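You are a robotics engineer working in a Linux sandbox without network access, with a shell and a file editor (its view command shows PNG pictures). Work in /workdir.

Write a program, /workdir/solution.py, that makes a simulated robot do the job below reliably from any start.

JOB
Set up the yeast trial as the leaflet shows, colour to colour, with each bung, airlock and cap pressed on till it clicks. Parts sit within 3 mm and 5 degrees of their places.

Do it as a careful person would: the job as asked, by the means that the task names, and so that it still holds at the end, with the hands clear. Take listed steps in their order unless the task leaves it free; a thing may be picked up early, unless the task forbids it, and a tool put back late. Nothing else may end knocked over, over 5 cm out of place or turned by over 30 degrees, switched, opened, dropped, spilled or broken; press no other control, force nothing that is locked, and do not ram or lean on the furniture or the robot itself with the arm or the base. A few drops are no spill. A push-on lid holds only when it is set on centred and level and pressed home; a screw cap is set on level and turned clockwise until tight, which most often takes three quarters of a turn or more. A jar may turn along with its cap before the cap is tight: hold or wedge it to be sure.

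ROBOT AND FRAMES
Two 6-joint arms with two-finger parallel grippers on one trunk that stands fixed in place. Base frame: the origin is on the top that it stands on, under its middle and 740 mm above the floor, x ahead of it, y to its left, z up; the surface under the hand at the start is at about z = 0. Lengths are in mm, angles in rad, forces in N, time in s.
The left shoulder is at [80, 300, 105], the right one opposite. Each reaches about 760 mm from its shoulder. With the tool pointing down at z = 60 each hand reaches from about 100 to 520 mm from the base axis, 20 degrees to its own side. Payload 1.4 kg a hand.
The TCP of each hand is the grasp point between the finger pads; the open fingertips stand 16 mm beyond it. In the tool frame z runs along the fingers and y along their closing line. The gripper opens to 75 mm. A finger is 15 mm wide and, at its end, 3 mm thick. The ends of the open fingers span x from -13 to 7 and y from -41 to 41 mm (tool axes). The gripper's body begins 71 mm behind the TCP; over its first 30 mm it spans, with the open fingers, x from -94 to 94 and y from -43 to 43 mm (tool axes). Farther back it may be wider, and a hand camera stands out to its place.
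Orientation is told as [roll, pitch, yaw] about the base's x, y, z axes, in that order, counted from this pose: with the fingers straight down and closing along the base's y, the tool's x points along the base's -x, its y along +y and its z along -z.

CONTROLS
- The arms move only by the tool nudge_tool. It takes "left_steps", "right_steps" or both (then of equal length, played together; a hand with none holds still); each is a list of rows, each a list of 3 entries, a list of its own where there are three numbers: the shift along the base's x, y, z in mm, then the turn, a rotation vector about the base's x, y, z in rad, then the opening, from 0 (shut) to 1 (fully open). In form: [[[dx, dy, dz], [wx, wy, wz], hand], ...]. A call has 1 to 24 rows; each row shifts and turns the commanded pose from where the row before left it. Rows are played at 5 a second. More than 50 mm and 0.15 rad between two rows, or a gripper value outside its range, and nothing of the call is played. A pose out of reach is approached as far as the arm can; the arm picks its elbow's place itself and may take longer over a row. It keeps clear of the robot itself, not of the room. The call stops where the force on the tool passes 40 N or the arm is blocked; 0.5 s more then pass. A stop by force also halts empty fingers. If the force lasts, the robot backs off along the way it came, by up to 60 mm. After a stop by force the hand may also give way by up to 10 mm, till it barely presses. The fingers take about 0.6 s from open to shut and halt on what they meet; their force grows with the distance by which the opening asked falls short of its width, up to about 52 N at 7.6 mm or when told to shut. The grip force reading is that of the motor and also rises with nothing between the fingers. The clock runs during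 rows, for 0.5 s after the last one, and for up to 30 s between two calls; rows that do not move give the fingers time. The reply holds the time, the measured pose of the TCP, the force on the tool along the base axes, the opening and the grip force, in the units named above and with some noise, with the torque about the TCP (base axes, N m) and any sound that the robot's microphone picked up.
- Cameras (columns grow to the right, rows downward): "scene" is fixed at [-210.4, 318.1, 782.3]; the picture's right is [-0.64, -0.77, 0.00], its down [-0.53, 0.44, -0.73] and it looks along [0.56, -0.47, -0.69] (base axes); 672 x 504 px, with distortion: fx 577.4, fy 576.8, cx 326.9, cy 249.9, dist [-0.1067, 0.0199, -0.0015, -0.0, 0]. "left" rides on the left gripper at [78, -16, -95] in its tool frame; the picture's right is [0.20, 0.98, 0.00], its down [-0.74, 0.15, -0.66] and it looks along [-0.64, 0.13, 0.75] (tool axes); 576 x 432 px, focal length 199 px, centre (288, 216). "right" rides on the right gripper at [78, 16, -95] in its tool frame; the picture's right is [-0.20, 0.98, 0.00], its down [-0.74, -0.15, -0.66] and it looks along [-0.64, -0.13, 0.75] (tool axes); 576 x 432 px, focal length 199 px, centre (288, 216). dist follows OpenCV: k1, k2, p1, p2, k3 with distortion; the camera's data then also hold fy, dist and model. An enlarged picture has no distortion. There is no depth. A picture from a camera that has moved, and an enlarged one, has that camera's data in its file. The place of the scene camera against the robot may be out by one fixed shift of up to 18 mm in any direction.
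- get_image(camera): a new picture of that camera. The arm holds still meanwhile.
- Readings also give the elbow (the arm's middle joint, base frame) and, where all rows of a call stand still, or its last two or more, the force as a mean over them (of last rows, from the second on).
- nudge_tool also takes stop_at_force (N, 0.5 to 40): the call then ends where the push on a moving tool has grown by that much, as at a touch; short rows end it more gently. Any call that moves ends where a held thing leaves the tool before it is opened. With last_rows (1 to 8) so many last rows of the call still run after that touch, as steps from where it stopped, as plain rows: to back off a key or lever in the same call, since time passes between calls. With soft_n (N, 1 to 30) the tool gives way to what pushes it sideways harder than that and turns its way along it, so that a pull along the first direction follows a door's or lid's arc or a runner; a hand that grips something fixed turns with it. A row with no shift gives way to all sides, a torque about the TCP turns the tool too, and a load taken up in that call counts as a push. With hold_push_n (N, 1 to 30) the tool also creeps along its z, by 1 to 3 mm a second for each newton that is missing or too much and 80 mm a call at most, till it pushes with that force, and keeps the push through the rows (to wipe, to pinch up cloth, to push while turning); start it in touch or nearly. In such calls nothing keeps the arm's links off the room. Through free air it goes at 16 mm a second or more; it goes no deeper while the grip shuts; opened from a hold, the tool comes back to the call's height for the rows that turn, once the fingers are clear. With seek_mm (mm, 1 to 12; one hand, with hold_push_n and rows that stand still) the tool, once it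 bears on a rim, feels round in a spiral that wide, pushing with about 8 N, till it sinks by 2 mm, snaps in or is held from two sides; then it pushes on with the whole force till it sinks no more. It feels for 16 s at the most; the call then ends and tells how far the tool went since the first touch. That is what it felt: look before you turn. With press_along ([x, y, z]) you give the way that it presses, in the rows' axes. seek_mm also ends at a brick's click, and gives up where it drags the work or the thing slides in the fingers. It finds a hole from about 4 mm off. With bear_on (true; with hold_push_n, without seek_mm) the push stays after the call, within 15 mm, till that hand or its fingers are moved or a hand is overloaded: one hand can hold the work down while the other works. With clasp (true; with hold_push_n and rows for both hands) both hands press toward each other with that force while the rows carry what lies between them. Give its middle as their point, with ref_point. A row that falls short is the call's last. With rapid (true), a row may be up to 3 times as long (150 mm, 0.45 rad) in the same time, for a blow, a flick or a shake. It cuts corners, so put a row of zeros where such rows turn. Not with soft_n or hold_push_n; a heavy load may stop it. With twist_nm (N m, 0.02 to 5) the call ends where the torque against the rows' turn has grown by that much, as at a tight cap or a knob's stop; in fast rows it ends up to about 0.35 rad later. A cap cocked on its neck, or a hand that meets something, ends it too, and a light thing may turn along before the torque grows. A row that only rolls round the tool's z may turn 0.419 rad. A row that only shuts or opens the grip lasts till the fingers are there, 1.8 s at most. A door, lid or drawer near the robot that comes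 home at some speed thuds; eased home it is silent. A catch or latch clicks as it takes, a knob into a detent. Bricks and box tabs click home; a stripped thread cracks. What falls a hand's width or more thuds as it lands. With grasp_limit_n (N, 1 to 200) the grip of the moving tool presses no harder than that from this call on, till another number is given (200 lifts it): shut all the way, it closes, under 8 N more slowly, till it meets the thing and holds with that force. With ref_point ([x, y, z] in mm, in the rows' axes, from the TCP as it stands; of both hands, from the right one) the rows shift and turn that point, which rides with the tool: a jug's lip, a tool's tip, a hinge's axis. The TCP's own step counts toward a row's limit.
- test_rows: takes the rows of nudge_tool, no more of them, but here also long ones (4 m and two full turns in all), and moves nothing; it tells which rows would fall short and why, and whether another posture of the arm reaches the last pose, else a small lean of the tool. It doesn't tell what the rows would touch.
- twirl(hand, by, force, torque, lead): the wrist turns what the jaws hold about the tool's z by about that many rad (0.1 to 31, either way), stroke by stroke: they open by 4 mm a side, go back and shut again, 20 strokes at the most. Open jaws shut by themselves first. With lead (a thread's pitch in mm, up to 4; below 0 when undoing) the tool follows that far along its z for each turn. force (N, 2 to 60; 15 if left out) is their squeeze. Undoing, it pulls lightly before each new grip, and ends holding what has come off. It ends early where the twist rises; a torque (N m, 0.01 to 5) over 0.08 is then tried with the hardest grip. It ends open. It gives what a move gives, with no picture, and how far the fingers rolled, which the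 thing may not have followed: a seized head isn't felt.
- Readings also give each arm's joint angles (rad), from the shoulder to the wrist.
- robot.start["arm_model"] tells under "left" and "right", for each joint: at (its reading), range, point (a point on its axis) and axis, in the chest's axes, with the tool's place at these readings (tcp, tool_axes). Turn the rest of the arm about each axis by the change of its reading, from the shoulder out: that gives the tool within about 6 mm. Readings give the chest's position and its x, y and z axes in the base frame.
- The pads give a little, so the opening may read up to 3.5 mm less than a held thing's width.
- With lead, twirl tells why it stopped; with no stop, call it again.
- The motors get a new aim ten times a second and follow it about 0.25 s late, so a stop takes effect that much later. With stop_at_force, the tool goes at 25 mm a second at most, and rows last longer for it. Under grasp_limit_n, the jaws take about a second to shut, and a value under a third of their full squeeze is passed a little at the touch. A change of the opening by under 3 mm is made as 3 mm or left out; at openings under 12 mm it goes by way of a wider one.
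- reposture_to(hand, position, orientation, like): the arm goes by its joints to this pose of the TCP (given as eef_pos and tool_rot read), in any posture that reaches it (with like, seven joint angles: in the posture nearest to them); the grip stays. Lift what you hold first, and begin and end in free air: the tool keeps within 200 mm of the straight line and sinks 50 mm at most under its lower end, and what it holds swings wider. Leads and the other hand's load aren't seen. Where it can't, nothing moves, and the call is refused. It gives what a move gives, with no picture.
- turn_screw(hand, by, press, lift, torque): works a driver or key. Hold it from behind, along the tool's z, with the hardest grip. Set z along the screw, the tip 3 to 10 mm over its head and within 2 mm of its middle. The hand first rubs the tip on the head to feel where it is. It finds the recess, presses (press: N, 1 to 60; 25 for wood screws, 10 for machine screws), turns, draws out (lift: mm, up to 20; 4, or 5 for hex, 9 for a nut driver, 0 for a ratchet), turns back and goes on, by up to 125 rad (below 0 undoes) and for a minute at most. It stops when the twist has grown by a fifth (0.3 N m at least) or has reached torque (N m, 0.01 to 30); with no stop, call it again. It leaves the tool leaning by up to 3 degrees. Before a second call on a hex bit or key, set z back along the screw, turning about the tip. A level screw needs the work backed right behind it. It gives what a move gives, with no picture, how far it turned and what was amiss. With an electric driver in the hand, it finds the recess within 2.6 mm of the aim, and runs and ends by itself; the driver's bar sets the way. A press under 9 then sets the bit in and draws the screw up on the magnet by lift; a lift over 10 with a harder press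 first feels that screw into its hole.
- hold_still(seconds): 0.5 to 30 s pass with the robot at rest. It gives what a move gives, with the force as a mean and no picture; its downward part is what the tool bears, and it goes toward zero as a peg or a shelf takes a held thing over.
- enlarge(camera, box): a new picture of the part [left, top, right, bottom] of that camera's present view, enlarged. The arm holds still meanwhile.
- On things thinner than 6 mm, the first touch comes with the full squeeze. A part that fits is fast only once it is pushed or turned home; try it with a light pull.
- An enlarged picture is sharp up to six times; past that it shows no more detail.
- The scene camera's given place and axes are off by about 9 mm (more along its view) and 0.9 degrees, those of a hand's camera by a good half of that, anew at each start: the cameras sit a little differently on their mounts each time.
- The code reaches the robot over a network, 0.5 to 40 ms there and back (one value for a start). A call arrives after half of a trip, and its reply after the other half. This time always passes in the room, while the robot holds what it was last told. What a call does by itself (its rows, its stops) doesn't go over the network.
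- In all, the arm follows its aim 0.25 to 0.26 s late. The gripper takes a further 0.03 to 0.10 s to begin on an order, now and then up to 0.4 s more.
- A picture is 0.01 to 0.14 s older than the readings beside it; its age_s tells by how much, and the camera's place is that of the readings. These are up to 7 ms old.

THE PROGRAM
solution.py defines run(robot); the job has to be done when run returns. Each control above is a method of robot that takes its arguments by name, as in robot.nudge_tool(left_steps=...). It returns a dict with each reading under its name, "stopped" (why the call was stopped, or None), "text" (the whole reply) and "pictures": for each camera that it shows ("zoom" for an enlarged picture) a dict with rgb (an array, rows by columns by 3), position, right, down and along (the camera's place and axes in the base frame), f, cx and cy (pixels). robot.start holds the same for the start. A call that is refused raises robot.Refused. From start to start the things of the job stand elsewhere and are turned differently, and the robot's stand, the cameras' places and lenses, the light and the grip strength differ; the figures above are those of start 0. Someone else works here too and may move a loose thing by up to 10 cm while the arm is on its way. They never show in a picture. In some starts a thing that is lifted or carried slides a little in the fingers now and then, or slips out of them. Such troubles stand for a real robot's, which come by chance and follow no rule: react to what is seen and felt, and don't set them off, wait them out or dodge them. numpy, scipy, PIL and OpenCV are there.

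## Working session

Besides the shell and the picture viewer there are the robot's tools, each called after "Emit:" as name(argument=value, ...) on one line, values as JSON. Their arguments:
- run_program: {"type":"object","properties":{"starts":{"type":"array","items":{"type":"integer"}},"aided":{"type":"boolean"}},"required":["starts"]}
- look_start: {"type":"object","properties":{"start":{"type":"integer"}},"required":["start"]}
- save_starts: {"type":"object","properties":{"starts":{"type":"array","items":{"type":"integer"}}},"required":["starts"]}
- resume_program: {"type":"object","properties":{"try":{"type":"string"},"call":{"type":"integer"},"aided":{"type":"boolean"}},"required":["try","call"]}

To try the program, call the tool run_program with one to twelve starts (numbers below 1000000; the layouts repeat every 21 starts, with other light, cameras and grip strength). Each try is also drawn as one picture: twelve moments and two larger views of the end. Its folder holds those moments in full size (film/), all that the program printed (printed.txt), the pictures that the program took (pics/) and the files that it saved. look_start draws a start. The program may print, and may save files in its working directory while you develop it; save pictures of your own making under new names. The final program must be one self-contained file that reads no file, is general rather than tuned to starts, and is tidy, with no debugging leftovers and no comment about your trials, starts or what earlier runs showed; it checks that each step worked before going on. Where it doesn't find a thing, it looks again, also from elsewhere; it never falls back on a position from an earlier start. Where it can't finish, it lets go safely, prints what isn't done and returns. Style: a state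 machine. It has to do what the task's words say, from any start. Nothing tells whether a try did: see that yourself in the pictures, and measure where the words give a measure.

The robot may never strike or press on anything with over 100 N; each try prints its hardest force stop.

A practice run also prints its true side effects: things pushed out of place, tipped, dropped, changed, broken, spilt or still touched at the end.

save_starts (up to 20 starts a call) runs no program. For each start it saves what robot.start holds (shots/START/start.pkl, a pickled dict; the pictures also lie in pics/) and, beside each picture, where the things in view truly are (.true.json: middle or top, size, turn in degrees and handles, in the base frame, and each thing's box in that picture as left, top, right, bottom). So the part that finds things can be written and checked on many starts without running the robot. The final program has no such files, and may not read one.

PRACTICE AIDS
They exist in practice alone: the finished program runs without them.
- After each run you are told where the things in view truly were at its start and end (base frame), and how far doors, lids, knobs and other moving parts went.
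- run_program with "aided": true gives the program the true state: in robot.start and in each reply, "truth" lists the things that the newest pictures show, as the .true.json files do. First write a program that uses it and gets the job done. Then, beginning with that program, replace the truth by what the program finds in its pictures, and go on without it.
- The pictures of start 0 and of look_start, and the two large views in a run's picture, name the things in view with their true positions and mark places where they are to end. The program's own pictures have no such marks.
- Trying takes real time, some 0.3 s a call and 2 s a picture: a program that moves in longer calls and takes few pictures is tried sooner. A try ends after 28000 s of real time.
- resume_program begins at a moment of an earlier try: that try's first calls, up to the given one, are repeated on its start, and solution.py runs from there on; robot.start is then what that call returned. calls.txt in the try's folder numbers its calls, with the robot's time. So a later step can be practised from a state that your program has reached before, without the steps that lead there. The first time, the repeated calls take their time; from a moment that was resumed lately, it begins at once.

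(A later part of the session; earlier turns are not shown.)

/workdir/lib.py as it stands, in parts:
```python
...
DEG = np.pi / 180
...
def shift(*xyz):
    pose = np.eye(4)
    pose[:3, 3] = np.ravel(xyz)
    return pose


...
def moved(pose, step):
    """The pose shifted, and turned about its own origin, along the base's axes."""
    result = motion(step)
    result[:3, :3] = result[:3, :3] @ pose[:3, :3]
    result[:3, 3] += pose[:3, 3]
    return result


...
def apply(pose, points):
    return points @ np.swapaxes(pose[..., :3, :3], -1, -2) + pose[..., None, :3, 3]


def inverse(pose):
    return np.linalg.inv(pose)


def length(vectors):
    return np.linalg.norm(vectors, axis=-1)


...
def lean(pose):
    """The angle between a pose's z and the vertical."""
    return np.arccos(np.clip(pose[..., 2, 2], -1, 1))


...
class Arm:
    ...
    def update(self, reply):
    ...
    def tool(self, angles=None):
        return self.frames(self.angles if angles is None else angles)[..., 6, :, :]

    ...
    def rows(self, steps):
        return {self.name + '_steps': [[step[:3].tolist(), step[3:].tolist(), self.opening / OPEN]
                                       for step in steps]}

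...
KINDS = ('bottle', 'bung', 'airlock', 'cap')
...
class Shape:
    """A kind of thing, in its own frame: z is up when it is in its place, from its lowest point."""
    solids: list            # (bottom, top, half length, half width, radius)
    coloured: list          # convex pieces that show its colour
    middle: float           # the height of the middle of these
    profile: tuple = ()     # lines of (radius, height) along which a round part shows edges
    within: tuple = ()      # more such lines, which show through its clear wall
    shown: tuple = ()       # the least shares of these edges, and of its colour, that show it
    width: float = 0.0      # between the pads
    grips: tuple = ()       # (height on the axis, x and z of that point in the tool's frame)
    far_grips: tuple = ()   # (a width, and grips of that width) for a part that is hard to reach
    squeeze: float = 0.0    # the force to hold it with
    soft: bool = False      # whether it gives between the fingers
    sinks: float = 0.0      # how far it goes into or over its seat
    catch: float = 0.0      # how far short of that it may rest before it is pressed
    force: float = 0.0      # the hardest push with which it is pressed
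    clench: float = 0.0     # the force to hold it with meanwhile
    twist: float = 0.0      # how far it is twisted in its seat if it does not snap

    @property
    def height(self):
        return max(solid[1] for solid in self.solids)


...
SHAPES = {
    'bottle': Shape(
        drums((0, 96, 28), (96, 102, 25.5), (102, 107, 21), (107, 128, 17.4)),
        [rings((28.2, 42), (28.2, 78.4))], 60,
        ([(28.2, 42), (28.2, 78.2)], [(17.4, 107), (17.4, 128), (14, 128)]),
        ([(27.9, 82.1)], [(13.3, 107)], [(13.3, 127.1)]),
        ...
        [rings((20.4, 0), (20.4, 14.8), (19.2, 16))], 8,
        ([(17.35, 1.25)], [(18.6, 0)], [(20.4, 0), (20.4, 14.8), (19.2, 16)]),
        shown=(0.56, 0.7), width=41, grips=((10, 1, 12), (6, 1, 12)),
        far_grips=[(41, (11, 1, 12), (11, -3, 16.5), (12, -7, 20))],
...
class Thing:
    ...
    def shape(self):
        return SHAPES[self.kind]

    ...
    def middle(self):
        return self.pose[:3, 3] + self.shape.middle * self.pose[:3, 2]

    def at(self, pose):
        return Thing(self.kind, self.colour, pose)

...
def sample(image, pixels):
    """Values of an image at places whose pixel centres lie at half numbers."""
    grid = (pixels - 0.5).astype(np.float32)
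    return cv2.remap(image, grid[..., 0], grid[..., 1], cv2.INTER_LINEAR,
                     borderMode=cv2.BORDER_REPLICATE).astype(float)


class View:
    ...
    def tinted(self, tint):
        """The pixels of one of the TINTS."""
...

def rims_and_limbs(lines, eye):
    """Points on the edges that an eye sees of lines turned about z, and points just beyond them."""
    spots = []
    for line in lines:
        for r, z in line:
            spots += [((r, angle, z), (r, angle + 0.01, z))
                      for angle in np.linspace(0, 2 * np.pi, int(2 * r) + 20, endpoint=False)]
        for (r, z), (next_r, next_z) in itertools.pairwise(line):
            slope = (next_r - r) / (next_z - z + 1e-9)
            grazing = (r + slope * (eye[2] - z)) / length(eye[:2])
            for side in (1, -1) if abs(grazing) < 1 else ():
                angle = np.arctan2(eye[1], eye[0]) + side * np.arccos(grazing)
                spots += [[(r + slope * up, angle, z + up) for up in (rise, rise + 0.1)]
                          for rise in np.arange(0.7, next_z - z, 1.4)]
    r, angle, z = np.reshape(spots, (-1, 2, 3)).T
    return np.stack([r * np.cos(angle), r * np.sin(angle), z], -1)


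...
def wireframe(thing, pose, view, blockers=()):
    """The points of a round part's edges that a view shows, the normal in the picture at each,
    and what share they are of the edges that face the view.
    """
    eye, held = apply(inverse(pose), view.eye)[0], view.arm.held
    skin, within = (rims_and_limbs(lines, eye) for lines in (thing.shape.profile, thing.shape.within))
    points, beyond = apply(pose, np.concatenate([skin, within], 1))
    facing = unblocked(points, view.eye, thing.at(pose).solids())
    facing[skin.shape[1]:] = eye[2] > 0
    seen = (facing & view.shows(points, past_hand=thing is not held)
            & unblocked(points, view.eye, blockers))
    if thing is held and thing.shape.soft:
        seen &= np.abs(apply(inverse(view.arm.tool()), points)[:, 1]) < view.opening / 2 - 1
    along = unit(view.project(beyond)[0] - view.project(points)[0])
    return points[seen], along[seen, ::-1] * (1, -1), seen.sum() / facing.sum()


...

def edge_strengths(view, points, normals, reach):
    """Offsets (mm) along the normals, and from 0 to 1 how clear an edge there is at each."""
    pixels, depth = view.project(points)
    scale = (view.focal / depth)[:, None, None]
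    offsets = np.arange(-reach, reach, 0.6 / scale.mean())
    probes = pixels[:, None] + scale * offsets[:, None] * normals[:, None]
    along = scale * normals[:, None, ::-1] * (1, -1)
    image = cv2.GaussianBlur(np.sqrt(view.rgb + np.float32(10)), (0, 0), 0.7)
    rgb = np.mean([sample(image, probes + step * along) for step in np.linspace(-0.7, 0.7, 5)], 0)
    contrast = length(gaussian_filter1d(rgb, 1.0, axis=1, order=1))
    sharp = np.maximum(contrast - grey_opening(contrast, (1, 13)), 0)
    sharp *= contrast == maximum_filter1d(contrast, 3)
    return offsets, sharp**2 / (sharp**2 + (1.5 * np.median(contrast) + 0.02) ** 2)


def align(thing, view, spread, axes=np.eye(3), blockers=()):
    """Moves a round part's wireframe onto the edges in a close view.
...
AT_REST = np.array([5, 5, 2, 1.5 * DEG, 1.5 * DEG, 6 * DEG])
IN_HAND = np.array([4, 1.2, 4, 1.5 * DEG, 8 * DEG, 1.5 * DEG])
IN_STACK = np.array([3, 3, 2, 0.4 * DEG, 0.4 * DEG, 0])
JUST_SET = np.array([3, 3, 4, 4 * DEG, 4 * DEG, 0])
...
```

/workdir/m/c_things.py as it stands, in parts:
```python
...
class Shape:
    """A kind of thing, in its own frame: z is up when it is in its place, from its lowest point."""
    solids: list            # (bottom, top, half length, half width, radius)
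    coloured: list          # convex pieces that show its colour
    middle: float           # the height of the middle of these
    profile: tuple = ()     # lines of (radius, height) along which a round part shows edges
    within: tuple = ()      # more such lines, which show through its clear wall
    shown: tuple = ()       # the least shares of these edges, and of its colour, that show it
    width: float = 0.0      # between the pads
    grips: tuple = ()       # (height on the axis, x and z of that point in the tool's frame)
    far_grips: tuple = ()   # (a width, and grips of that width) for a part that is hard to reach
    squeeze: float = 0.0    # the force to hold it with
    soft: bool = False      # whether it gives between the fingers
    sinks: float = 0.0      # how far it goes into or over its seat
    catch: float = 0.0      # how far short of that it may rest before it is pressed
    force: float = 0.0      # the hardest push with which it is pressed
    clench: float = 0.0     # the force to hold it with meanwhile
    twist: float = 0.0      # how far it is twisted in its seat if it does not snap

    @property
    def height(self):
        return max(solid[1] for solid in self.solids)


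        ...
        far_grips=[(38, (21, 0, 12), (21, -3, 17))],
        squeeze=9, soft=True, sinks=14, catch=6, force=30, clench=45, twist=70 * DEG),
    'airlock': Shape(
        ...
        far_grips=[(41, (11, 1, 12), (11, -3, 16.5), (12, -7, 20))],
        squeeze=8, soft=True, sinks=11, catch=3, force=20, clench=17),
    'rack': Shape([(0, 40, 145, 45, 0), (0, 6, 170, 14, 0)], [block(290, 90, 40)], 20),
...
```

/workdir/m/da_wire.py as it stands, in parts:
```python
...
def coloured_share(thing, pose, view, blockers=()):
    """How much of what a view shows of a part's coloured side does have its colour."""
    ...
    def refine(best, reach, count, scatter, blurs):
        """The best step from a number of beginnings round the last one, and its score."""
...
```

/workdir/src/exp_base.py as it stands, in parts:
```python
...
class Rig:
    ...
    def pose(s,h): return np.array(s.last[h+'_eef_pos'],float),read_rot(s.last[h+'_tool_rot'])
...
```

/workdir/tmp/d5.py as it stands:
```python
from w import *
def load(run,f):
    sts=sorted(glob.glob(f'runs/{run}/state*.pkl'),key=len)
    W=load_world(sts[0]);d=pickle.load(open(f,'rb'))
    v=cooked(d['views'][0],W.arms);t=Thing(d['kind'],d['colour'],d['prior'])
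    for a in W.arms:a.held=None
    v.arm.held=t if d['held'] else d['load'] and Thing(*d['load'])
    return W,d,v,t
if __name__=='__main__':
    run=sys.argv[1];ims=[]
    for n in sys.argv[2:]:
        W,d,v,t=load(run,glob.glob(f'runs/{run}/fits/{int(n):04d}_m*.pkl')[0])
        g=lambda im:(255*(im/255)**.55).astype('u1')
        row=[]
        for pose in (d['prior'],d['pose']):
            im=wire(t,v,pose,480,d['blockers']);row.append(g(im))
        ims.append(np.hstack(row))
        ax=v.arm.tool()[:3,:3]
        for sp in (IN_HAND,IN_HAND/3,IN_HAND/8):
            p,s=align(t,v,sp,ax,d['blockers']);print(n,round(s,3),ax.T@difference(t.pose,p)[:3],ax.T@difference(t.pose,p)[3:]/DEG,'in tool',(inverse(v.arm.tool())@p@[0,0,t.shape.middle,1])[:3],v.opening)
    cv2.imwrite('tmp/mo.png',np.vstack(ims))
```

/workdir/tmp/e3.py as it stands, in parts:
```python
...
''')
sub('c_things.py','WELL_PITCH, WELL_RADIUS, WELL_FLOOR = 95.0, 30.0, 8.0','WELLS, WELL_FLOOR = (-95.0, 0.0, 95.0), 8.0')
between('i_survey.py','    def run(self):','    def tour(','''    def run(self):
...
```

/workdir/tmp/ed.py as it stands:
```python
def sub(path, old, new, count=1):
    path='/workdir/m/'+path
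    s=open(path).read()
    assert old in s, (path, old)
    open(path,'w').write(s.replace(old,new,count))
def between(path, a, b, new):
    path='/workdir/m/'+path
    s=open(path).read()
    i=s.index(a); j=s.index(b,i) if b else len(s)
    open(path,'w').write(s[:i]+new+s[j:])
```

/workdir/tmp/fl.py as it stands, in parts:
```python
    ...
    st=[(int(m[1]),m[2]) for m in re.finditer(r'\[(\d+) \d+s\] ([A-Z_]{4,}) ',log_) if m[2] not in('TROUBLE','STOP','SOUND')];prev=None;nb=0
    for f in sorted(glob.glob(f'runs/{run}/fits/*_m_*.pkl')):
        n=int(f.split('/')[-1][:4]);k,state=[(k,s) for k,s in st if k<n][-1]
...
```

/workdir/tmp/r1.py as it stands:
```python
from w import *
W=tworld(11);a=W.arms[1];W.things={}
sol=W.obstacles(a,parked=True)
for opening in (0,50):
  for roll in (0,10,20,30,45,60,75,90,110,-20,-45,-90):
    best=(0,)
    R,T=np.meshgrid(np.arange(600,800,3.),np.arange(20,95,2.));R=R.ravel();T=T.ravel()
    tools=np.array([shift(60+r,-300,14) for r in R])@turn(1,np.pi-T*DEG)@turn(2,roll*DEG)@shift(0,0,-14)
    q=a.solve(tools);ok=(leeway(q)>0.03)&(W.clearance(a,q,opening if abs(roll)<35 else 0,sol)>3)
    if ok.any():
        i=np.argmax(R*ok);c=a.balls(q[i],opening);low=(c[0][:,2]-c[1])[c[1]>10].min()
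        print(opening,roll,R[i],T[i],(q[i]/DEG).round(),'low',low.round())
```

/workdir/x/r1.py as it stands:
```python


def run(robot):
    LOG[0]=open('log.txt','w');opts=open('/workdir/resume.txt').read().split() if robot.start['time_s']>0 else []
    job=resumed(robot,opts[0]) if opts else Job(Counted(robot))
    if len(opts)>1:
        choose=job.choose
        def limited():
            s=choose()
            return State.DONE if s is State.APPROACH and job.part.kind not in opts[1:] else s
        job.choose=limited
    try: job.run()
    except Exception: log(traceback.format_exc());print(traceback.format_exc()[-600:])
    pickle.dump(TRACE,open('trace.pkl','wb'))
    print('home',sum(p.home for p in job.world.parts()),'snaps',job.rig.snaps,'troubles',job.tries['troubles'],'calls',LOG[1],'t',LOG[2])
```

View /workdir/tmp/mo.png

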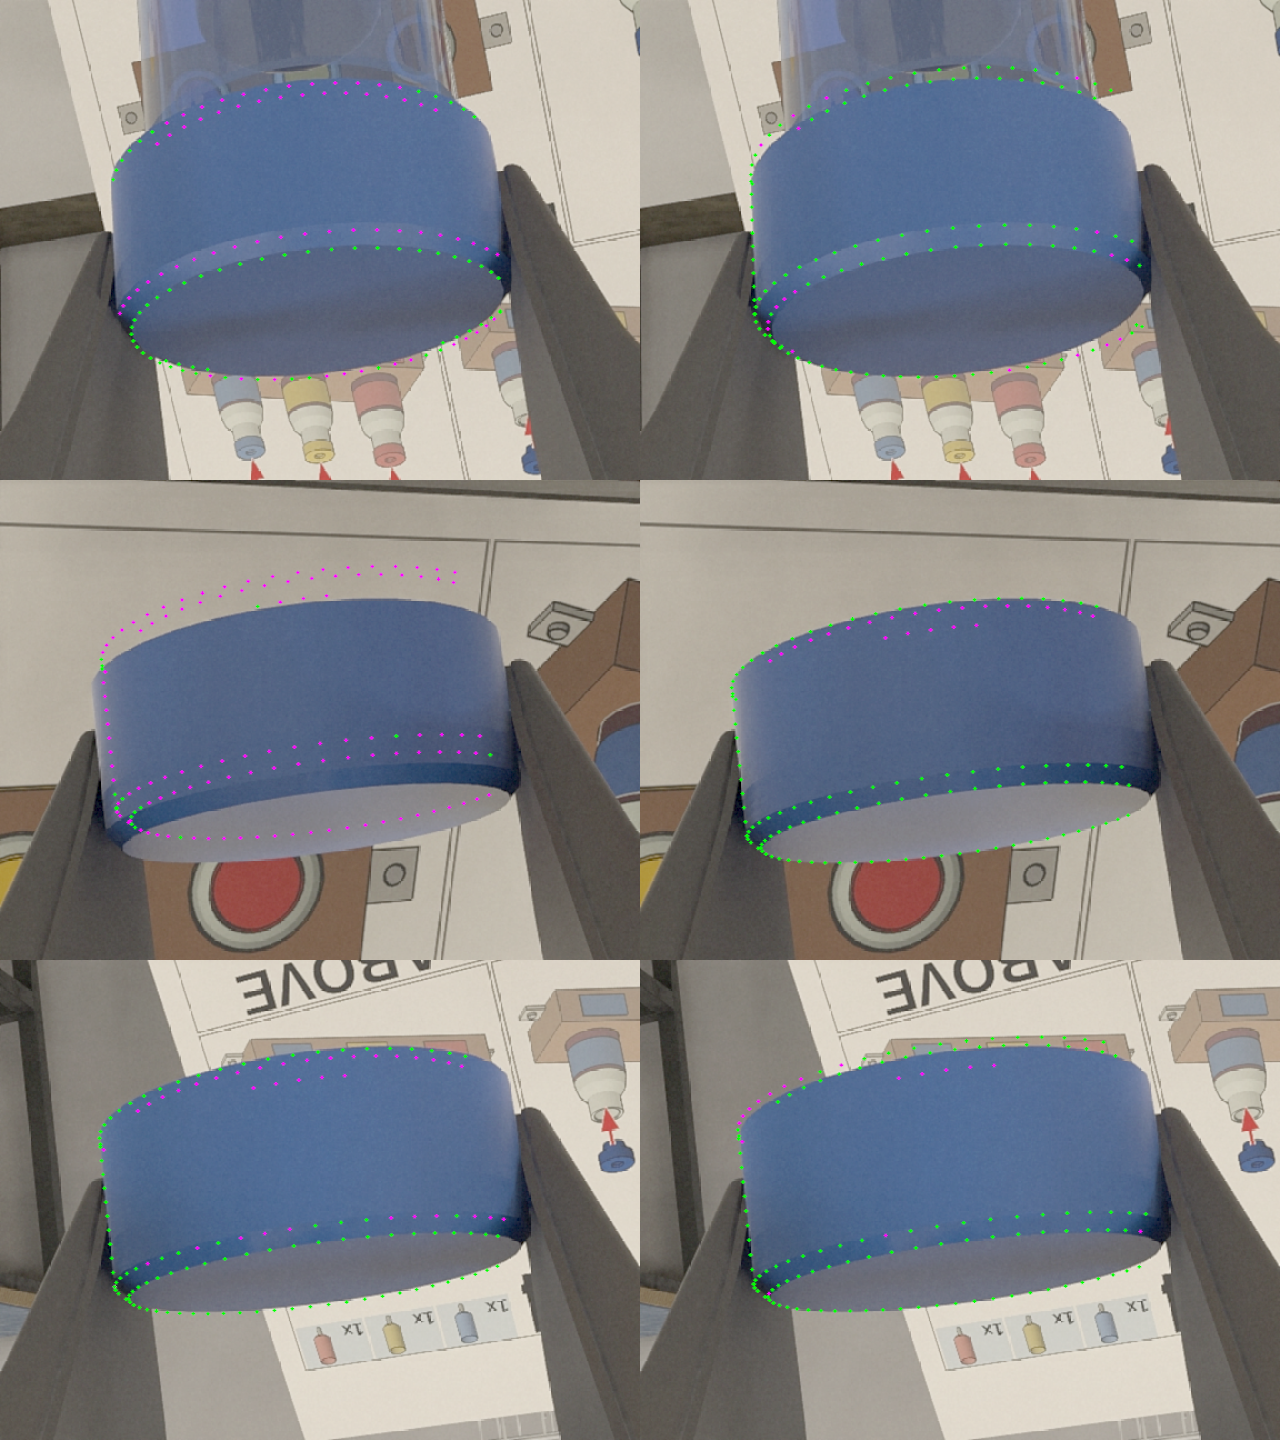

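```bash
cd /workdir && cp -r m tmp/m_bak9 && cat tmp/dv.py | head -20 && cat > tmp/d6.py <<'E'
# data set: in-hand measures at line-up, with the true pose by way of the support
from d5 import *
out=[]
for run in sorted(glob.glob('runs/03[129]_*')):
    fs=sorted(glob.glob(run+'/fits/*_m_*.pkl'));D=[(int(os.path.basename(f)[:4]),f,pickle.load(open(f,'rb'))) for f in fs]
    for n,f,d in D:
        if not d['held'] or d['kind']=='bottle': continue
        sk=KINDS[KINDS.index(d['kind'])-1];name=f"{d['colour']} {d['kind']}"
        T=d['truth'].get(name)
        if not T or T['n']!=n: continue
        offs=[]
        for m,g,e in D:
            if abs(m-n)<=16 and e['kind']==sk and e['colour']==d['colour'] and e['load'] and not e['held']:
                S=e['truth'].get(f"{d['colour']} {sk}")
                if S and S['n']==m: offs.append((e['pose']@[0,0,SHAPES[sk].height/2,1])[:3]-S['centre'])
        if len(offs)>=2 and T['centre'][2]>140: out.append((run[5:],f,np.array(T['centre'])+np.median(offs,0),T['tilt']))
pickle.dump(out,open('tmp/inhand.pkl','wb'))
for k in KINDS[1:]:
    E=[]
    for run,f,c,tilt in out:
        d=pickle.load(open(f,'rb'))
        if d['kind']==k: E.append([*((d['pose']@[0,0,SHAPES[k].height/2,1])[:3]-c)])
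    E=np.array(E);h=length(E[:,:2]);print(k,len(E),'mean',E.mean(0),'h pct',np.percentile(h,[50,75,90,95,99]),(h>2.5).sum())
E
./py tmp/d6.py
```

```text
from lib import *
exec(open('x/dev.py').read())
import glob,json,sys
def load(run):
    d=pickle.load(open(run+'/survey.pkl','rb'));arms=[Arm(h,d['start']) for h in ('left','right')]
    return d,arms,[cooked(r,arms) for r in d['views']]
def truth(s):
    T={}
    for f in glob.glob(f'shots/{s%21}/pics/*.true.json'):
        for t in json.load(open(f))['things']: T[t['name'].replace('trial ','').replace('dust ','')]=t
    return T
def sheet(ims,cols,f='tmp/a.png'):
    ims=list(ims);ims+=[ims[0]*0]*(-len(ims)%cols);cv2.imwrite(f,np.vstack([np.hstack(ims[i:i+cols]) for i in range(0,len(ims),cols)]))
import lib
for _n in ('log','trace','shot','tr','ctr'): setattr(lib,_n,globals()[_n])
def fitfile(run,pat,state=None):
    W=load_world(state or open('resume.txt').read().strip());out=[]
    for f in sorted(glob.glob(f'runs/{run}/fits/{pat}.pkl')):
        d=pickle.load(open(f,'rb'));t=Thing(d['kind'],d['colour'],d['prior']);V=[cooked(r,W.arms) for r in d['views']]
        d['n']=int(f.split('/')[-1][:4]);d['tool']=V[0].arm.tool();out.append((d,t,V))
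bung 170 mean [ 0.5  0.1 -0.8] h pct [0.8 1.3 1.7 2.  2.1] 0
airlock 156 mean [ 0.5 -0.   1.1] h pct [1.  1.3 1.7 1.9 2.4] 0
cap 190 mean [-16.8 -18.1 -12.2] h pct [  1.1   2.2  13.3 283.4 284.9] 45
```

```bash
cd /workdir && cat > tmp/d7.py <<'E'
from d5 import *
for run,f,c,tilt in pickle.load(open('tmp/inhand.pkl','rb')):
    d=pickle.load(open(f,'rb'));k=d['kind'];e=(d['pose']@[0,0,SHAPES[k].height/2,1])[:3]-c;p=(d['prior']@[0,0,SHAPES[k].height/2,1])[:3]-c
    if length(e[:2])>2.3: print(f[5:],d['colour'],e,p,c,tilt,round(d['score'],2))
E
./py tmp/d7.py
```

```text
031_start137/fits/0748_m_cap.pkl red [11.7 14.3  9.9] [7.7 7.3 4. ] [330.8 -32.7 231.2] 5 0.52
031_start137/fits/0756_m_cap.pkl red [ 5.9  8.7 13.8] [10.4 11.5 12.2] [328.8 -26.7 213.2] 48 0.49
031_start137/fits/1023_m_cap.pkl yellow [-186.  -215.9 -146.8] [-186.4 -216.3 -146.8] [592.6 127.2 382.6] 1 0.88
031_start137/fits/1044_m_cap.pkl yellow [-187.  -215.  -145.6] [-186.6 -215.1 -145.7] [579.8 123.4 420.2] 0 0.87
031_start137/fits/1063_m_cap.pkl yellow [-184.  -216.5 -144.4] [-182.7 -216.8 -145.3] [585.2 132.6 381.6] 1 0.74
031_start137/fits/1084_m_cap.pkl yellow [-182.6 -214.6 -145.2] [-183.  -214.5 -144.8] [579.1 124.3 421.5] 2 0.73
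031_start137/fits/1105_m_cap.pkl yellow [-181.9 -215.2 -146.6] [-181.4 -215.  -147. ] [585.  130.5 385.4] 1 0.72
031_start137/fits/1126_m_cap.pkl yellow [-182.8 -214.3 -146.2] [-182.9 -214.2 -146.4] [570.7 121.3 419.3] 0 0.75
031_start137/fits/1147_m_cap.pkl yellow [-184.3 -216.5 -144.4] [-183.  -216.4 -145. ] [584.3 133.  383.7] 1 0.76
031_start137/fits/1168_m_cap.pkl yellow [-185.7 -215.1 -144.1] [-184.9 -214.7 -144.7] [575.5 119.7 417.8] 1 0.73
031_start137/fits/1187_m_cap.pkl yellow [-184.  -216.2 -144.6] [-183.2 -215.7 -144.8] [583.8 133.4 386.3] 1 0.74
031_start137/fits/1208_m_cap.pkl yellow [-185.1 -214.9 -143.9] [-183.7 -214.4 -144.6] [573.  120.5 417.2] 0 0.73
031_start137/fits/1229_m_cap.pkl yellow [-185.3 -215.3 -145.7] [-183.4 -214.7 -145.9] [584.5 131.4 384.4] 2 0.74
031_start137/fits/1250_m_cap.pkl yellow [-184.  -214.5 -146.2] [-185.  -214.8 -146. ] [574.8 121.2 420.4] 0 0.73
031_start137/fits/1269_m_cap.pkl yellow [-184.3 -217.6 -144.5] [-183.2 -217.5 -144.8] [583.3 135.4 384. ] 2 0.74
031_start137/fits/1290_m_cap.pkl yellow [-185.9 -214.  -143.9] [-185.  -213.4 -144.7] [572.7 119.2 417.1] 0 0.74
031_start137/fits/1309_m_cap.pkl yellow [-184.3 -215.1 -145.5] [-182.8 -214.5 -146.3] [583.1 134.5 381.4] 2 0.74
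031_start137/fits/1330_m_cap.pkl yellow [-184.9 -214.2 -144.8] [-184.5 -214.3 -145.1] [574.  120.3 418. ] 0 0.73
032_start151/fits/0436_m_airlock.pkl blue [0.6 2.4 0.1] [ 0.4 -0.3 -0.1] [ 375.8 -289.   216.3] 1 0.65
032_start151/fits/0497_m_cap.pkl blue [-5.8  1.7  3.2] [-1.5 -1.6 -1.1] [ 376.4 -290.8  248.3] 1 0.58
032_start151/fits/0507_m_cap.pkl blue [-8.5  1.5  5.2] [-5.3  0.9  4.5] [ 379.3 -293.8  222.3] 4 0.68
032_start151/fits/0512_m_cap.pkl blue [-13.2   2.5   8.6] [-8.4  1.4  4.7] [ 381.3 -294.8  222.3] 1 0.64
032_start151/fits/0515_m_cap.pkl blue [-14.6   3.1   8.5] [-14.1   3.    7.7] [ 388.3 -294.8  222.3] 3 0.61
032_start157/fits/0544_m_cap.pkl yellow [-7.6 -2.6  2.2] [-1.4 -0.  -1. ] [ 383.7 -194.   227.9] 1 0.67
032_start157/fits/0553_m_cap.pkl yellow [-10.9  -4.6   3.6] [-7.9 -3.2  2.6] [ 389.7 -190.   225.9] 1 0.6
032_start157/fits/0556_m_cap.pkl yellow [-12.2  -5.1   4.1] [-10.6  -4.3   3.8] [ 390.7 -190.   223.8] 1 0.67
032_start157/fits/0560_m_cap.pkl yellow [-7.1 -1.7  1.6] [-11.4  -4.1   3.6] [ 383.6 -192.9  273.7] 3 0.54
032_start157/fits/0561_m_cap.pkl yellow [-6.2  0.4  1.4] [-10.4  -4.1   4.6] [ 382.6 -192.9  272.7] 3 0.56
032_start159/fits/0434_m_cap.pkl red [-2.3 -0.1  0.2] [-2.8 -0.6 -0. ] [ 390.8 -102.6  242.1] 1 0.63
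032_start161/fits/0440_m_cap.pkl blue [-3.8 -0.5  2.2] [-1.5 -1.   0.1] [ 367.5 -293.7  228.1] 0 0.68
032_start161/fits/0443_m_cap.pkl blue [-4.3  0.6  3.1] [-4.   0.4  2.2] [ 370.5 -295.7  224.1] 2 0.63
039_start155/fits/0902_m_cap.pkl blue [-3.4  1.3 -0.4] [-0.1 -0.4 -0.9] [505.8  70.3 230.3] 0 0.76
039_start155/fits/0909_m_cap.pkl blue [-4.1  2.  -0.3] [-4.   2.4 -0.3] [509.7  67.3 230.4] 0 0.77
039_start157/fits/0720_m_cap.pkl red [-5.7 -3.8  2.2] [-0.6 -0.6 -1.2] [381.9 -97.6 228.3] 0 0.64
039_start157/fits/0724_m_cap.pkl red [-5.3 -4.1  1.3] [-5.2 -4.5  1.8] [385.9 -94.6 227.3] 0 0.64
039_start157/fits/0861_m_cap.pkl blue [-9.8  1.6  4.6] [-1.  -0.2 -0.4] [ 381.4 -290.7  227. ] 1 0.69
039_start157/fits/0865_m_cap.pkl blue [-10.6   3.    6.3] [-9.3  1.8  5. ] [ 389.4 -291.7  223. ] 3 0.65
039_start157/fits/0878_m_cap.pkl blue [-12.5   3.6   8. ] [-11.    3.    5.6] [ 392.5 -291.7  222.9] 7 0.63
039_start161/fits/0678_m_airlock.pkl yellow [ 1.1 -2.1  1.8] [ 1.2 -2.3  1.2] [ 364.7 -199.8  196.3] 1 0.6
039_start161/fits/0942_m_cap.pkl blue [-3.  -0.7 -0.5] [-2.7 -0.2 -0.8] [ 374.5 -293.   240.2] 2 0.66
039_start161/fits/0951_m_cap.pkl blue [-4.6  0.1  2.9] [-1.7 -0.2  0.1] [ 371.5 -293.   227.1] 2 0.62
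039_start161/fits/0961_m_cap.pkl blue [-6.2 -0.6  4.9] [-4.5 -0.6  3.8] [ 373.5 -292.   222.1] 3 0.59
039_start168/fits/0887_m_cap.pkl blue [-6.9  1.   2.1] [-0.9 -0.6  0.2] [ 372.5 -292.4  226.7] 0 0.7
039_start168/fits/0897_m_cap.pkl blue [-6.6  1.6  1.9] [-6.6  0.6  2.3] [ 377.5 -293.4  223.8] 1 0.68
039_start168/fits/0956_m_cap.pkl blue [-4.1  2.6 -0.4] [ 0.2  1.1 -0.8] [ 376.  -300.2  244.6] 1 0.75
039_start168/fits/0965_m_cap.pkl blue [-3.9  1.8  0.5] [-3.6  1.4  0.6] [ 374.  -294.2  225.6] 1 0.73
039_start176/fits/0914_m_cap.pkl blue [-5.4  2.4 -0.4] [-1.   0.5 -1.3] [506.2  70.5 229.7] 1 0.74
039_start176/fits/0921_m_cap.pkl blue [-4.8  2.3 -0.3] [-5.5  2.3 -0.5] [509.2  69.8 227.7] 1 0.7
039_start179/fits/0417_m_bung.pkl red [ 2.1  0.9 -1.5] [ 0.9  0.8 -1.9] [335.3 -23.3 176. ] 0 0.63
039_start181/fits/0591_m_airlock.pkl red [1.8 1.6 2.3] [1.8 1.6 1.7] [338.6 -25.9 214. ] 0 0.59
```

```bash
cd /workdir && cat > tmp/e.py <<'E'
from ed import *
sub('c_things.py',"""    within: tuple = ()      # more such lines, which show through its clear wall
""","""    within: tuple = ()      # more such lines, which show through its clear wall
    beneath: tuple = ()     # more such lines, which show from below
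""")
sub('c_things.py',"""        ([(17.35, 1.25)], [(18.6, 0)], [(20.4, 0), (20.4, 14.8), (19.2, 16)]),
""","""        ([(20.4, 0), (20.4, 14.8), (19.2, 16)],), beneath=([(17.35, 1.25)], [(18.6, 0)]),
""")
sub('da_wire.py',"""    eye, held = apply(inverse(pose), view.eye)[0], view.arm.held
    skin, within = (rims_and_limbs(lines, eye) for lines in (thing.shape.profile, thing.shape.within))
""","""    eye, held, shape = apply(inverse(pose), view.eye)[0], view.arm.held, thing.shape
    skin = rims_and_limbs(shape.profile + shape.beneath * bool(eye[2] < 0), eye)
    within = rims_and_limbs(shape.within, eye)
""")
sub('da_wire.py',"""    if thing is held and thing.shape.soft:
        seen &= np.abs(apply(inverse(view.arm.tool()), points)[:, 1]) < view.opening / 2 - 1
""","""    if thing is held and shape.soft:
        seen &= np.abs((points - thing.at(pose).middle) @ view.arm.tool()[:3, 1]) < view.opening / 2 + OPT['soft']
""")
sub('da_wire.py',"""def rims_and_limbs""","""OPT = dict(soft=-1, tint=1)
def rims_and_limbs""")
sub('da_wire.py',"""def edge_strengths(view, points, normals, reach):""","""def edge_strengths(view, points, normals, reach, colour=None):""")
sub('da_wire.py',"""    return offsets, sharp**2 / (sharp**2 + (1.5 * np.median(contrast) + 0.02) ** 2)
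""","""    strengths = sharp**2 / (sharp**2 + (1.5 * np.median(contrast) + 0.02) ** 2)
    if colour:
        strengths *= np.where(maximum_filter1d(sample(view.tinted(colour), probes), 7), 1, OPT['tint'])
    return offsets, strengths
""")
sub('da_wire.py',"edge_strengths(view, points, normals, reach)\n","edge_strengths(view, points, normals, reach, thing.shape.soft and thing.colour)\n")
E
PYTHONPATH=tmp python3 tmp/e.py; python3 build.py x/dev.py x/r1.py; cat build.py; cat > tmp/d8.py <<'E'
from d5 import *
import lib
kind=sys.argv[1]
items=[]
for run,f,c,tilt in pickle.load(open('tmp/inhand.pkl','rb')):
    if not f.endswith(kind+'.pkl') or tilt>3 or run=='031_start137': continue
    W,d,v,t=load(run,f);items.append((f,c,d,v,t))
items=items[::int(sys.argv[2])]
print(len(items))
for opt in eval(sys.argv[3]):
    lib.OPT.update(opt);R=np.random.default_rng(1)
    for size in (0.2,1):
        E=[];S=[]
        for f,c,d,v,t in items:
            ax=v.arm.tool()[:3,:3];h=t.shape.height
            true=shift(c)@shift(0,0,-h/2)
            t.pose=moved(true,np.kron(np.eye(2),ax)@(size*IN_HAND*R.normal(size=6)*[1,.5,1,.5,1,.5]))
            p,s=align(t,v,IN_HAND,ax,d['blockers']);E.append([*((p@[0,0,h/2,1])[:3]-c),lean(p)/DEG]);S.append(s)
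        E=np.array(E);hh=length(E[:,:2]);print(opt,size,'mean',E.mean(0),'h pct',np.percentile(hh,[50,75,90,95,100]),'bad',(hh>2.5).sum(),'score',np.percentile(S,[0,5,50]).round(2).tolist(),flush=True)
E
(./py tmp/d8.py cap 1 "[dict(soft=-1,tint=1),dict(soft=-1,tint=.4)]" & ./py tmp/d8.py cap 1 "[dict(soft=2,tint=1),dict(soft=2,tint=.4)]"; wait)
```

```text
"""build.py [final] extra...  -> solution.py (or lib.py)"""
import sys,glob,re
args=sys.argv[1:]
src=''.join(open(f).read() for f in sorted(glob.glob('/workdir/m/[a-y]*_*.py')))
open('/workdir/lib.py','w').write(src)
if args and args[0]=='final':
    src='\n'.join(l for l in src.split('\n') if not l.rstrip().endswith('# DEV')).rstrip()+'\n'
    open('/workdir/solution.py','w').write(src)
elif args:
    open('/workdir/solution.py','w').write(src+''.join(open(a).read() for a in args))
166
166Traceback (most recent call last):
  File "/workdir/tmp/d8.py", line 18, in <module>
    p,s=align(t,v,IN_HAND,ax,d['blockers']);E.append([*((p@[0,0,h/2,1])[:3]-c),lean(p)/DEG]);S.append(s)
        ~~~~~^^^^^^^^^^^^^^^^^^^^^^^^^^^^^^
  File "/workdir/lib.py", line 759, in align
    far = refine(np.zeros(6), 13, 300, 1.0, (1.2, 0.6, 0.3, 0.2))[0]
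          ~~~~~~^^^^^^^^^^^^^^^^^^^^^^^^^^^^^^^^^^^^^^^^^^^^^^^^^
  File "/workdir/lib.py", line 733, in refine
    points, normals, _ = wireframe(thing, middle @ to_foot, view, blockers)
                         ~~~~~~~~~^^^^^^^^^^^^^^^^^^^^^^^^^^^^^^^^^^^^^^^^^
  File "/workdir/lib.py", line 684, in wireframe
    & unblocked(points, view.eye, blockers))
      ~~~~~~~~~^^^^^^^^^^^^^^^^^^^^^^^^^^^^
  File "/workdir/lib.py", line 670, in unblocked
    return gaps(points[:, None] + unit(eye - points)[:, None] * steps[..., None], 0, solids) > -0.3
           ~~~~^^^^^^^^^^^^^^^^^^^^^^^^^^^^^^^^^^^^^^^^^^^^^^^^^^^^^^^^^^^^^^^^^^^^^^^^^^^^^
  File "/workdir/lib.py", line 445, in gaps
    solids = np.array(solids)
ValueError: setting an array element with a sequence. The requested array has an inhomogeneous shape after 2 dimensions. The detected shape was (2, 3) + inhomogeneous part.
Traceback (most recent call last):
  File "/workdir/tmp/d8.py", line 18, in <module>
    p,s=align(t,v,IN_HAND,ax,d['blockers']);E.append([*((p@[0,0,h/2,1])[:3]-c),lean(p)/DEG]);S.append(s)
        ~~~~~^^^^^^^^^^^^^^^^^^^^^^^^^^^^^^
  File "/workdir/lib.py", line 759, in align
    far = refine(np.zeros(6), 13, 300, 1.0, (1.2, 0.6, 0.3, 0.2))[0]
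          ~~~~~~^^^^^^^^^^^^^^^^^^^^^^^^^^^^^^^^^^^^^^^^^^^^^^^^^
  File "/workdir/lib.py", line 733, in refine
    points, normals, _ = wireframe(thing, middle @ to_foot, view, blockers)
                         ~~~~~~~~~^^^^^^^^^^^^^^^^^^^^^^^^^^^^^^^^^^^^^^^^^
  File "/workdir/lib.py", line 684, in wireframe
    & unblocked(points, view.eye, blockers))
      ~~~~~~~~~^^^^^^^^^^^^^^^^^^^^^^^^^^^^
  File "/workdir/lib.py", line 670, in unblocked
    return gaps(points[:, None] + unit(eye - points)[:, None] * steps[..., None], 0, solids) > -0.3
           ~~~~^^^^^^^^^^^^^^^^^^^^^^^^^^^^^^^^^^^^^^^^^^^^^^^^^^^^^^^^^^^^^^^^^^^^^^^^^^^^^
  File "/workdir/lib.py", line 445, in gaps
    solids = np.array(solids)
ValueError: setting an array element with a sequence. The requested array has an inhomogeneous shape after 2 dimensions. The detected shape was (2, 3) + inhomogeneous part.
```

```bash
cd /workdir && sed -i "s/    v=cooked(d\['views'\]\[0\],W.arms);/    d['blockers']=[b for b in d['blockers'] if isinstance(b,np.ndarray)]\n    v=cooked(d['views'][0],W.arms);/" tmp/d5.py && (./py tmp/d8.py cap 1 "[dict(soft=-1,tint=1),dict(soft=-1,tint=.4)]" & ./py tmp/d8.py cap 1 "[dict(soft=2,tint=1),dict(soft=2,tint=.4)]"; wait) 2>&1 | tail -12
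```

```text
166
{'soft': -1, 'tint': 1} 0.2 mean [-0.8 -0.2 -0.5  1.2] h pct [0.9 1.4 1.9 2.8 6.6] bad 9 score [0.67, 0.69, 0.73]
166
{'soft': 2, 'tint': 1} 0.2 mean [-0.4 -0.2 -0.8  1.1] h pct [0.8 1.1 1.5 1.8 3.5] bad 2 score [0.62, 0.69, 0.75]
{'soft': -1, 'tint': 1} 1 mean [-1.  -0.1  0.1  2.4] h pct [ 1.1  1.9  6.6  8.5 14.4] bad 31 score [0.37, 0.56, 0.72]
{'soft': 2, 'tint': 1} 1 mean [-0.5 -0.2 -0.5  2.1] h pct [ 0.9  1.4  2.4  6.3 14.5] bad 17 score [0.29, 0.52, 0.73]
{'soft': -1, 'tint': 0.4} 0.2 mean [-0.3 -0.2 -0.9  1. ] h pct [0.8 1.  1.3 1.6 2.7] bad 1 score [0.65, 0.68, 0.72]
{'soft': 2, 'tint': 0.4} 0.2 mean [-0.2 -0.2 -1.   0.9] h pct [0.7 1.  1.3 1.4 2.2] bad 0 score [0.63, 0.68, 0.73]
{'soft': -1, 'tint': 0.4} 1 mean [-0.5 -0.1 -0.8  1.3] h pct [ 0.8  1.1  1.6  2.2 11.6] bad 8 score [0.33, 0.65, 0.71]
{'soft': 2, 'tint': 0.4} 1 mean [-0.2 -0.1 -1.1  1.1] h pct [ 0.7  1.   1.3  1.7 12.9] bad 3 score [0.31, 0.67, 0.73]
```

```bash
cd /workdir && (./py tmp/d8.py bung 1 "[dict(soft=-1,tint=1),dict(soft=-1,tint=.3),dict(soft=0,tint=.3)]" & (./py tmp/d8.py bung 1 "[dict(soft=9,tint=.3)]"; ./py tmp/d8.py cap 1 "[dict(soft=9,tint=.2)]";./py tmp/d8.py airlock 1 "[dict(soft=9,tint=.2)]"); wait) 2>&1 | tail -22
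```

```text
166
{'soft': -1, 'tint': 1} 0.2 mean [ 0.5  0.1 -0.7  0.6] h pct [0.8 1.2 1.6 1.9 2.2] bad 0 score [0.54, 0.65, 0.83]
166
{'soft': 9, 'tint': 0.3} 0.2 mean [ 2.1  0.3 -1.7  1. ] h pct [1.  5.3 7.1 7.9 9.8] bad 56 score [0.46, 0.54, 0.73]
{'soft': -1, 'tint': 1} 1 mean [ 0.3  0.1 -0.4  1.7] h pct [0.9 1.4 2.  2.3 8.7] bad 8 score [0.34, 0.56, 0.82]
{'soft': 9, 'tint': 0.3} 1 mean [ 1.9  0.2 -1.6  1.6] h pct [1.  5.  6.9 7.6 9.7] bad 51 score [0.27, 0.48, 0.71]
{'soft': -1, 'tint': 0.3} 0.2 mean [ 0.5  0.1 -0.8  0.6] h pct [0.8 1.3 1.6 2.  2.3] bad 0 score [0.53, 0.64, 0.83]
166
{'soft': 9, 'tint': 0.2} 0.2 mean [-0.1 -0.2 -1.   1. ] h pct [0.7 1.  1.3 1.4 2.2] bad 0 score [0.6, 0.67, 0.73]
{'soft': -1, 'tint': 0.3} 1 mean [ 0.5  0.1 -0.6  1.5] h pct [0.9 1.4 2.  2.2 8.7] bad 8 score [0.21, 0.58, 0.83]
{'soft': 0, 'tint': 0.3} 0.2 mean [ 0.6  0.1 -0.8  0.6] h pct [0.9 1.3 1.7 2.1 4.8] bad 4 score [0.51, 0.62, 0.83]
{'soft': 9, 'tint': 0.2} 1 mean [-0.1 -0.1 -1.   1. ] h pct [ 0.7  1.   1.3  1.5 12.7] bad 1 score [0.29, 0.66, 0.72]
{'soft': 0, 'tint': 0.3} 1 mean [ 0.6  0.1 -0.6  1.6] h pct [0.9 1.5 2.1 3.2 8.5] bad 11 score [0.22, 0.55, 0.81]
152
{'soft': 9, 'tint': 0.2} 0.2 mean [0.5 0.  1.1 1. ] h pct [1.  1.3 1.7 2.  2.5] bad 0 score [0.45, 0.51, 0.59]
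{'soft': 9, 'tint': 0.2} 1 mean [1.4 0.1 0.9 3. ] h pct [ 1.2  2.2  6.5 12.5 21.4] bad 31 score [0.27, 0.33, 0.57]
```

```bash
cd /workdir && cat > tmp/e.py <<'E'
from ed import *
sub('c_things.py',"""    soft: bool = False      # whether it gives between the fingers
""","""    soft: bool = False      # whether the fingers sink into it
    plain: bool = False     # whether it is opaque and all of one colour
""")
sub('c_things.py',"squeeze=9, soft=True,","squeeze=9, soft=True, plain=True,")
sub('c_things.py',"squeeze=8, soft=True,","squeeze=8, plain=True,")
sub('da_wire.py',"view.opening / 2 + OPT['soft']","view.opening / 2 - 1")
sub('da_wire.py',"OPT['tint']","0.25")
sub('da_wire.py',"thing.shape.soft and thing.colour","thing.shape.plain and thing.colour")
sub('da_wire.py',"""    far = refine(np.zeros(6), 13, 300, 1.0, (1.2, 0.6, 0.3, 0.2))[0]
""","""    far = np.zeros(6)
    for a in OPT['far']: far = refine(far, *a)[0]
""")
E
PYTHONPATH=tmp python3 tmp/e.py; python3 build.py x/dev.py x/r1.py; sed -i 's/for size in (0.2,1):/for size in eval(sys.argv[4]):/; s/flush=True)/"badscores",np.sort(np.array(S)[hh>3.2]).round(2).tolist()[-8:],round(time.time()-t0),flush=True)/; s/E=\[\];S=\[\]/E=[];S=[];t0=time.time()/' tmp/d8.py
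B="(1.2,.6,.3,.2)"; (./py tmp/d8.py airlock 1 "[dict(far=[(22,300,1.,$B)]),dict(far=[(22,1000,1.3,$B)]),dict(far=[(13,300,1.,$B)]*2)]" "[1]" & ./py tmp/d8.py airlock 1 "[dict(far=[(22,300,1.,(2.4,)+$B)]),dict(far=[(22,500,1.3,$B),(13,300,.7,$B)])]" "[1]"; wait) 2>&1 | tail
```

```text
152
{'far': [(22, 300, 1.0, (1.2, 0.6, 0.3, 0.2))]} 1 mean [ 0.5 -0.1  1.1  2.3] h pct [ 1.   1.7  6.3 10.8 17.1] bad 24 score [0.23, 0.32, 0.57] badscores [0.4, 0.4, 0.4, 0.41, 0.46, 0.47, 0.52, 0.54] 38
152
{'far': [(22, 300, 1.0, (2.4, 1.2, 0.6, 0.3, 0.2))]} 1 mean [ 0.6 -0.   1.1  2.2] h pct [ 1.1  1.7  6.   9.9 17.2] bad 23 score [0.22, 0.32, 0.57] badscores [0.4, 0.41, 0.42, 0.47, 0.47, 0.49, 0.5, 0.51] 40
{'far': [(22, 500, 1.3, (1.2, 0.6, 0.3, 0.2)), (13, 300, 0.7, (1.2, 0.6, 0.3, 0.2))]} 1 mean [ 0.4 -0.1  1.   2. ] h pct [ 1.1  1.6  3.1  8.  15.7] bad 17 score [0.22, 0.35, 0.58] badscores [0.35, 0.35, 0.35, 0.36, 0.41, 0.45, 0.47, 0.52] 56
{'far': [(22, 1000, 1.3, (1.2, 0.6, 0.3, 0.2))]} 1 mean [ 0.6 -0.1  1.1  2.2] h pct [ 1.1  1.7  4.8  9.9 15.6] bad 21 score [0.22, 0.33, 0.58] badscores [0.39, 0.41, 0.41, 0.41, 0.45, 0.47, 0.47, 0.52] 60
{'far': [(13, 300, 1.0, (1.2, 0.6, 0.3, 0.2)), (13, 300, 1.0, (1.2, 0.6, 0.3, 0.2))]} 1 mean [0.5 0.1 1.2 1.8] h pct [ 1.   1.6  2.9  7.4 16.4] bad 16 score [0.23, 0.36, 0.58] badscores [0.35, 0.35, 0.37, 0.38, 0.41, 0.43, 0.45, 0.52] 41
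```

```bash
cd /workdir && cat > tmp/e.py <<'E'
from ed import *
sub('da_wire.py',"""    far = np.zeros(6)
    for a in OPT['far']: far = refine(far, *a)[0]
    beginnings = (refine(far, 4, 60, 0.3, (1.2, 0.6, 0.3, 0.2))[0],
                  refine(np.zeros(6), 4, 40, 0.15, (0.5, 0.3, 0.2))[0])
""","""    far = np.zeros(6)
    for search in ((13, 300, 1.0), (13, 300, 1.0), (4, 60, 0.3)):
        far = refine(far, *search, (1.2, 0.6, 0.3, 0.2))[0]
    beginnings = (far, refine(np.zeros(6), 4, 40, 0.15, (0.5, 0.3, 0.2))[0])
""")
sub('da_wire.py',"OPT = dict(soft=-1, tint=1)\n","")
E
PYTHONPATH=tmp python3 tmp/e.py; python3 build.py x/dev.py x/r1.py; cat > tmp/d9.py <<'E'
from d5 import *
kind=sys.argv[1];rows=[]
for run in sorted(glob.glob('runs/03[29]_*')):
    for f in sorted(glob.glob(f'{run}/fits/*_m_{kind}.pkl')):
        W,d,v,t=load(run[5:],f)
        if d['held']: continue
        T=d['truth'].get(str(t));n=int(os.path.basename(f)[:4]);h=t.shape.height
        sp=AT_REST if t.middle[2]<60 else IN_STACK if d['load'] else JUST_SET
        p,s=align(t,v,sp,np.eye(3),d['blockers']);c=coloured_share(t,p,v,d['blockers'])
        cen=(p@[0,0,h/2,1])[:3];e=cen-T['centre'];dd=cen-(d['pose']@[0,0,h/2,1])[:3]
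        there=T['n']==n and length(e)<24 and length((t.pose@[0,0,h/2,1])[:3]-T['centre'])<26
        rows.append((there,s,d['score'],c,length(dd)))
        if not there or s<t.shape.shown[0]+.06 or length(dd)>1.5 or c<.8: print(f[5:],there,round(d['score'],2),round(s,2),round(c,2),'e',e,'dd',dd,T['tilt'])
R=np.array(rows);P=R[R[:,0]>0];print(len(P),[np.percentile(P[:,k],[0,2,10,50]).round(2).tolist() for k in (1,2,3)])
E
(./py tmp/d9.py cap > tmp/o1.txt & ./py tmp/d9.py bung > tmp/o2.txt; wait); cat tmp/o1.txt tmp/o2.txt
```

```text
032_start147/fits/0510_m_cap.pkl False 0.1 0.02 0.0 e [32.9 74.5  0.3] dd [-1.  -1.1 -1.3] 0
032_start151/fits/0526_m_cap.pkl False 0.55 0.18 0.64 e [-87.  -63.  204.2] dd [-14.7   1.6   9.8] 180
032_start151/fits/0530_m_cap.pkl False 0.31 0.17 0.64 e [-88.4 -64.1 206.1] dd [-0.  -3.9  7.9] 180
032_start152/fits/0336_m_cap.pkl False 0.1 0.03 0.0 e [-2.4 67.6 -0.8] dd [-0.1  0.   0.1] 0
039_start155/fits/0840_m_cap.pkl False 0.2 0.1 0.17 e [-17.9 -39.    1.7] dd [5.1 1.7 4.9] 0
039_start157/fits/0743_m_cap.pkl False 0.37 0.18 0.61 e [-156.3   -3.6  205.4] dd [-0.7  3.5  7.6] 0
039_start157/fits/0749_m_cap.pkl False 0.39 0.25 0.63 e [-155.9   -8.6  200.7] dd [1.6 1.9 0.1] 0
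039_start157/fits/0897_m_cap.pkl False 0.4 0.26 0.58 e [-104.   -61.2  209.3] dd [ 4.5  0.1 10.1] 180
039_start157/fits/0903_m_cap.pkl False 0.4 0.21 0.71 e [-107.6  -63.2  204.8] dd [-3.1 -1.2  8.6] 180
039_start157/fits/0941_m_cap.pkl True 0.91 0.6 1.0 e [14.7  7.9  1.3] dd [0.4 0.9 0.3] 180
039_start161/fits/0980_m_cap.pkl True 0.48 0.75 1.0 e [-3.2  1.2 -0.3] dd [ 4.  -0.5 -4.9] 12
039_start168/fits/0916_m_cap.pkl False 0.37 0.24 0.38 e [-166.    16.6  214.4] dd [-4.   5.   0.9] 0
039_start168/fits/0922_m_cap.pkl False 0.56 0.38 0.62 e [-167.7   14.   199.3] dd [ 1.5  0.9 -0.2] 0
039_start168/fits/0984_m_cap.pkl False 0.5 0.15 0.57 e [-72.   56.2 207.1] dd [-3.3 -6.3 -2.7] 180
039_start176/fits/0225_m_cap.pkl False 0.07 0.02 0.0 e [ 80.  -52.4   0.6] dd [ 1.9 -1.  -0.5] 0
039_start181/fits/1009_m_cap.pkl False 0.12 0.03 0.0 e [73.2 56.6 -0.4] dd [-0.2 -2.3 -0.2] 0
039_start187/fits/0184_m_cap.pkl True 0.0 0.0 1.0 e [16.4  3.1 -0.1] dd [0. 0. 0.] 0
314 [[0.0, 0.65, 0.7, 0.75], [0.0, 0.66, 0.68, 0.72], [0.92, 1.0, 1.0, 1.0]]
032_start148/fits/0324_m_bung.pkl True 0.0 0.0 0.88 e [12.1 -0.4 -0.3] dd [0. 0. 0.] 0
032_start148/fits/0326_m_bung.pkl True 0.0 0.0 1.0 e [12.1 -0.4 -0.3] dd [0. 0. 0.] 0
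032_start148/fits/0328_m_bung.pkl True 0.0 0.0 1.0 e [12.1 -0.4 -0.3] dd [0. 0. 0.] 0
032_start148/fits/0330_m_bung.pkl True 0.0 0.0 1.0 e [12.1 -0.4 -0.3] dd [0. 0. 0.] 0
032_start161/fits/0373_m_bung.pkl True 0.0 0.0 1.0 e [-3.5  0.1  0.7] dd [0. 0. 0.] 0
570 [[0.0, 0.86, 0.9, 0.94], [0.0, 0.87, 0.9, 0.95], [0.88, 1.0, 1.0, 1.0]]
```

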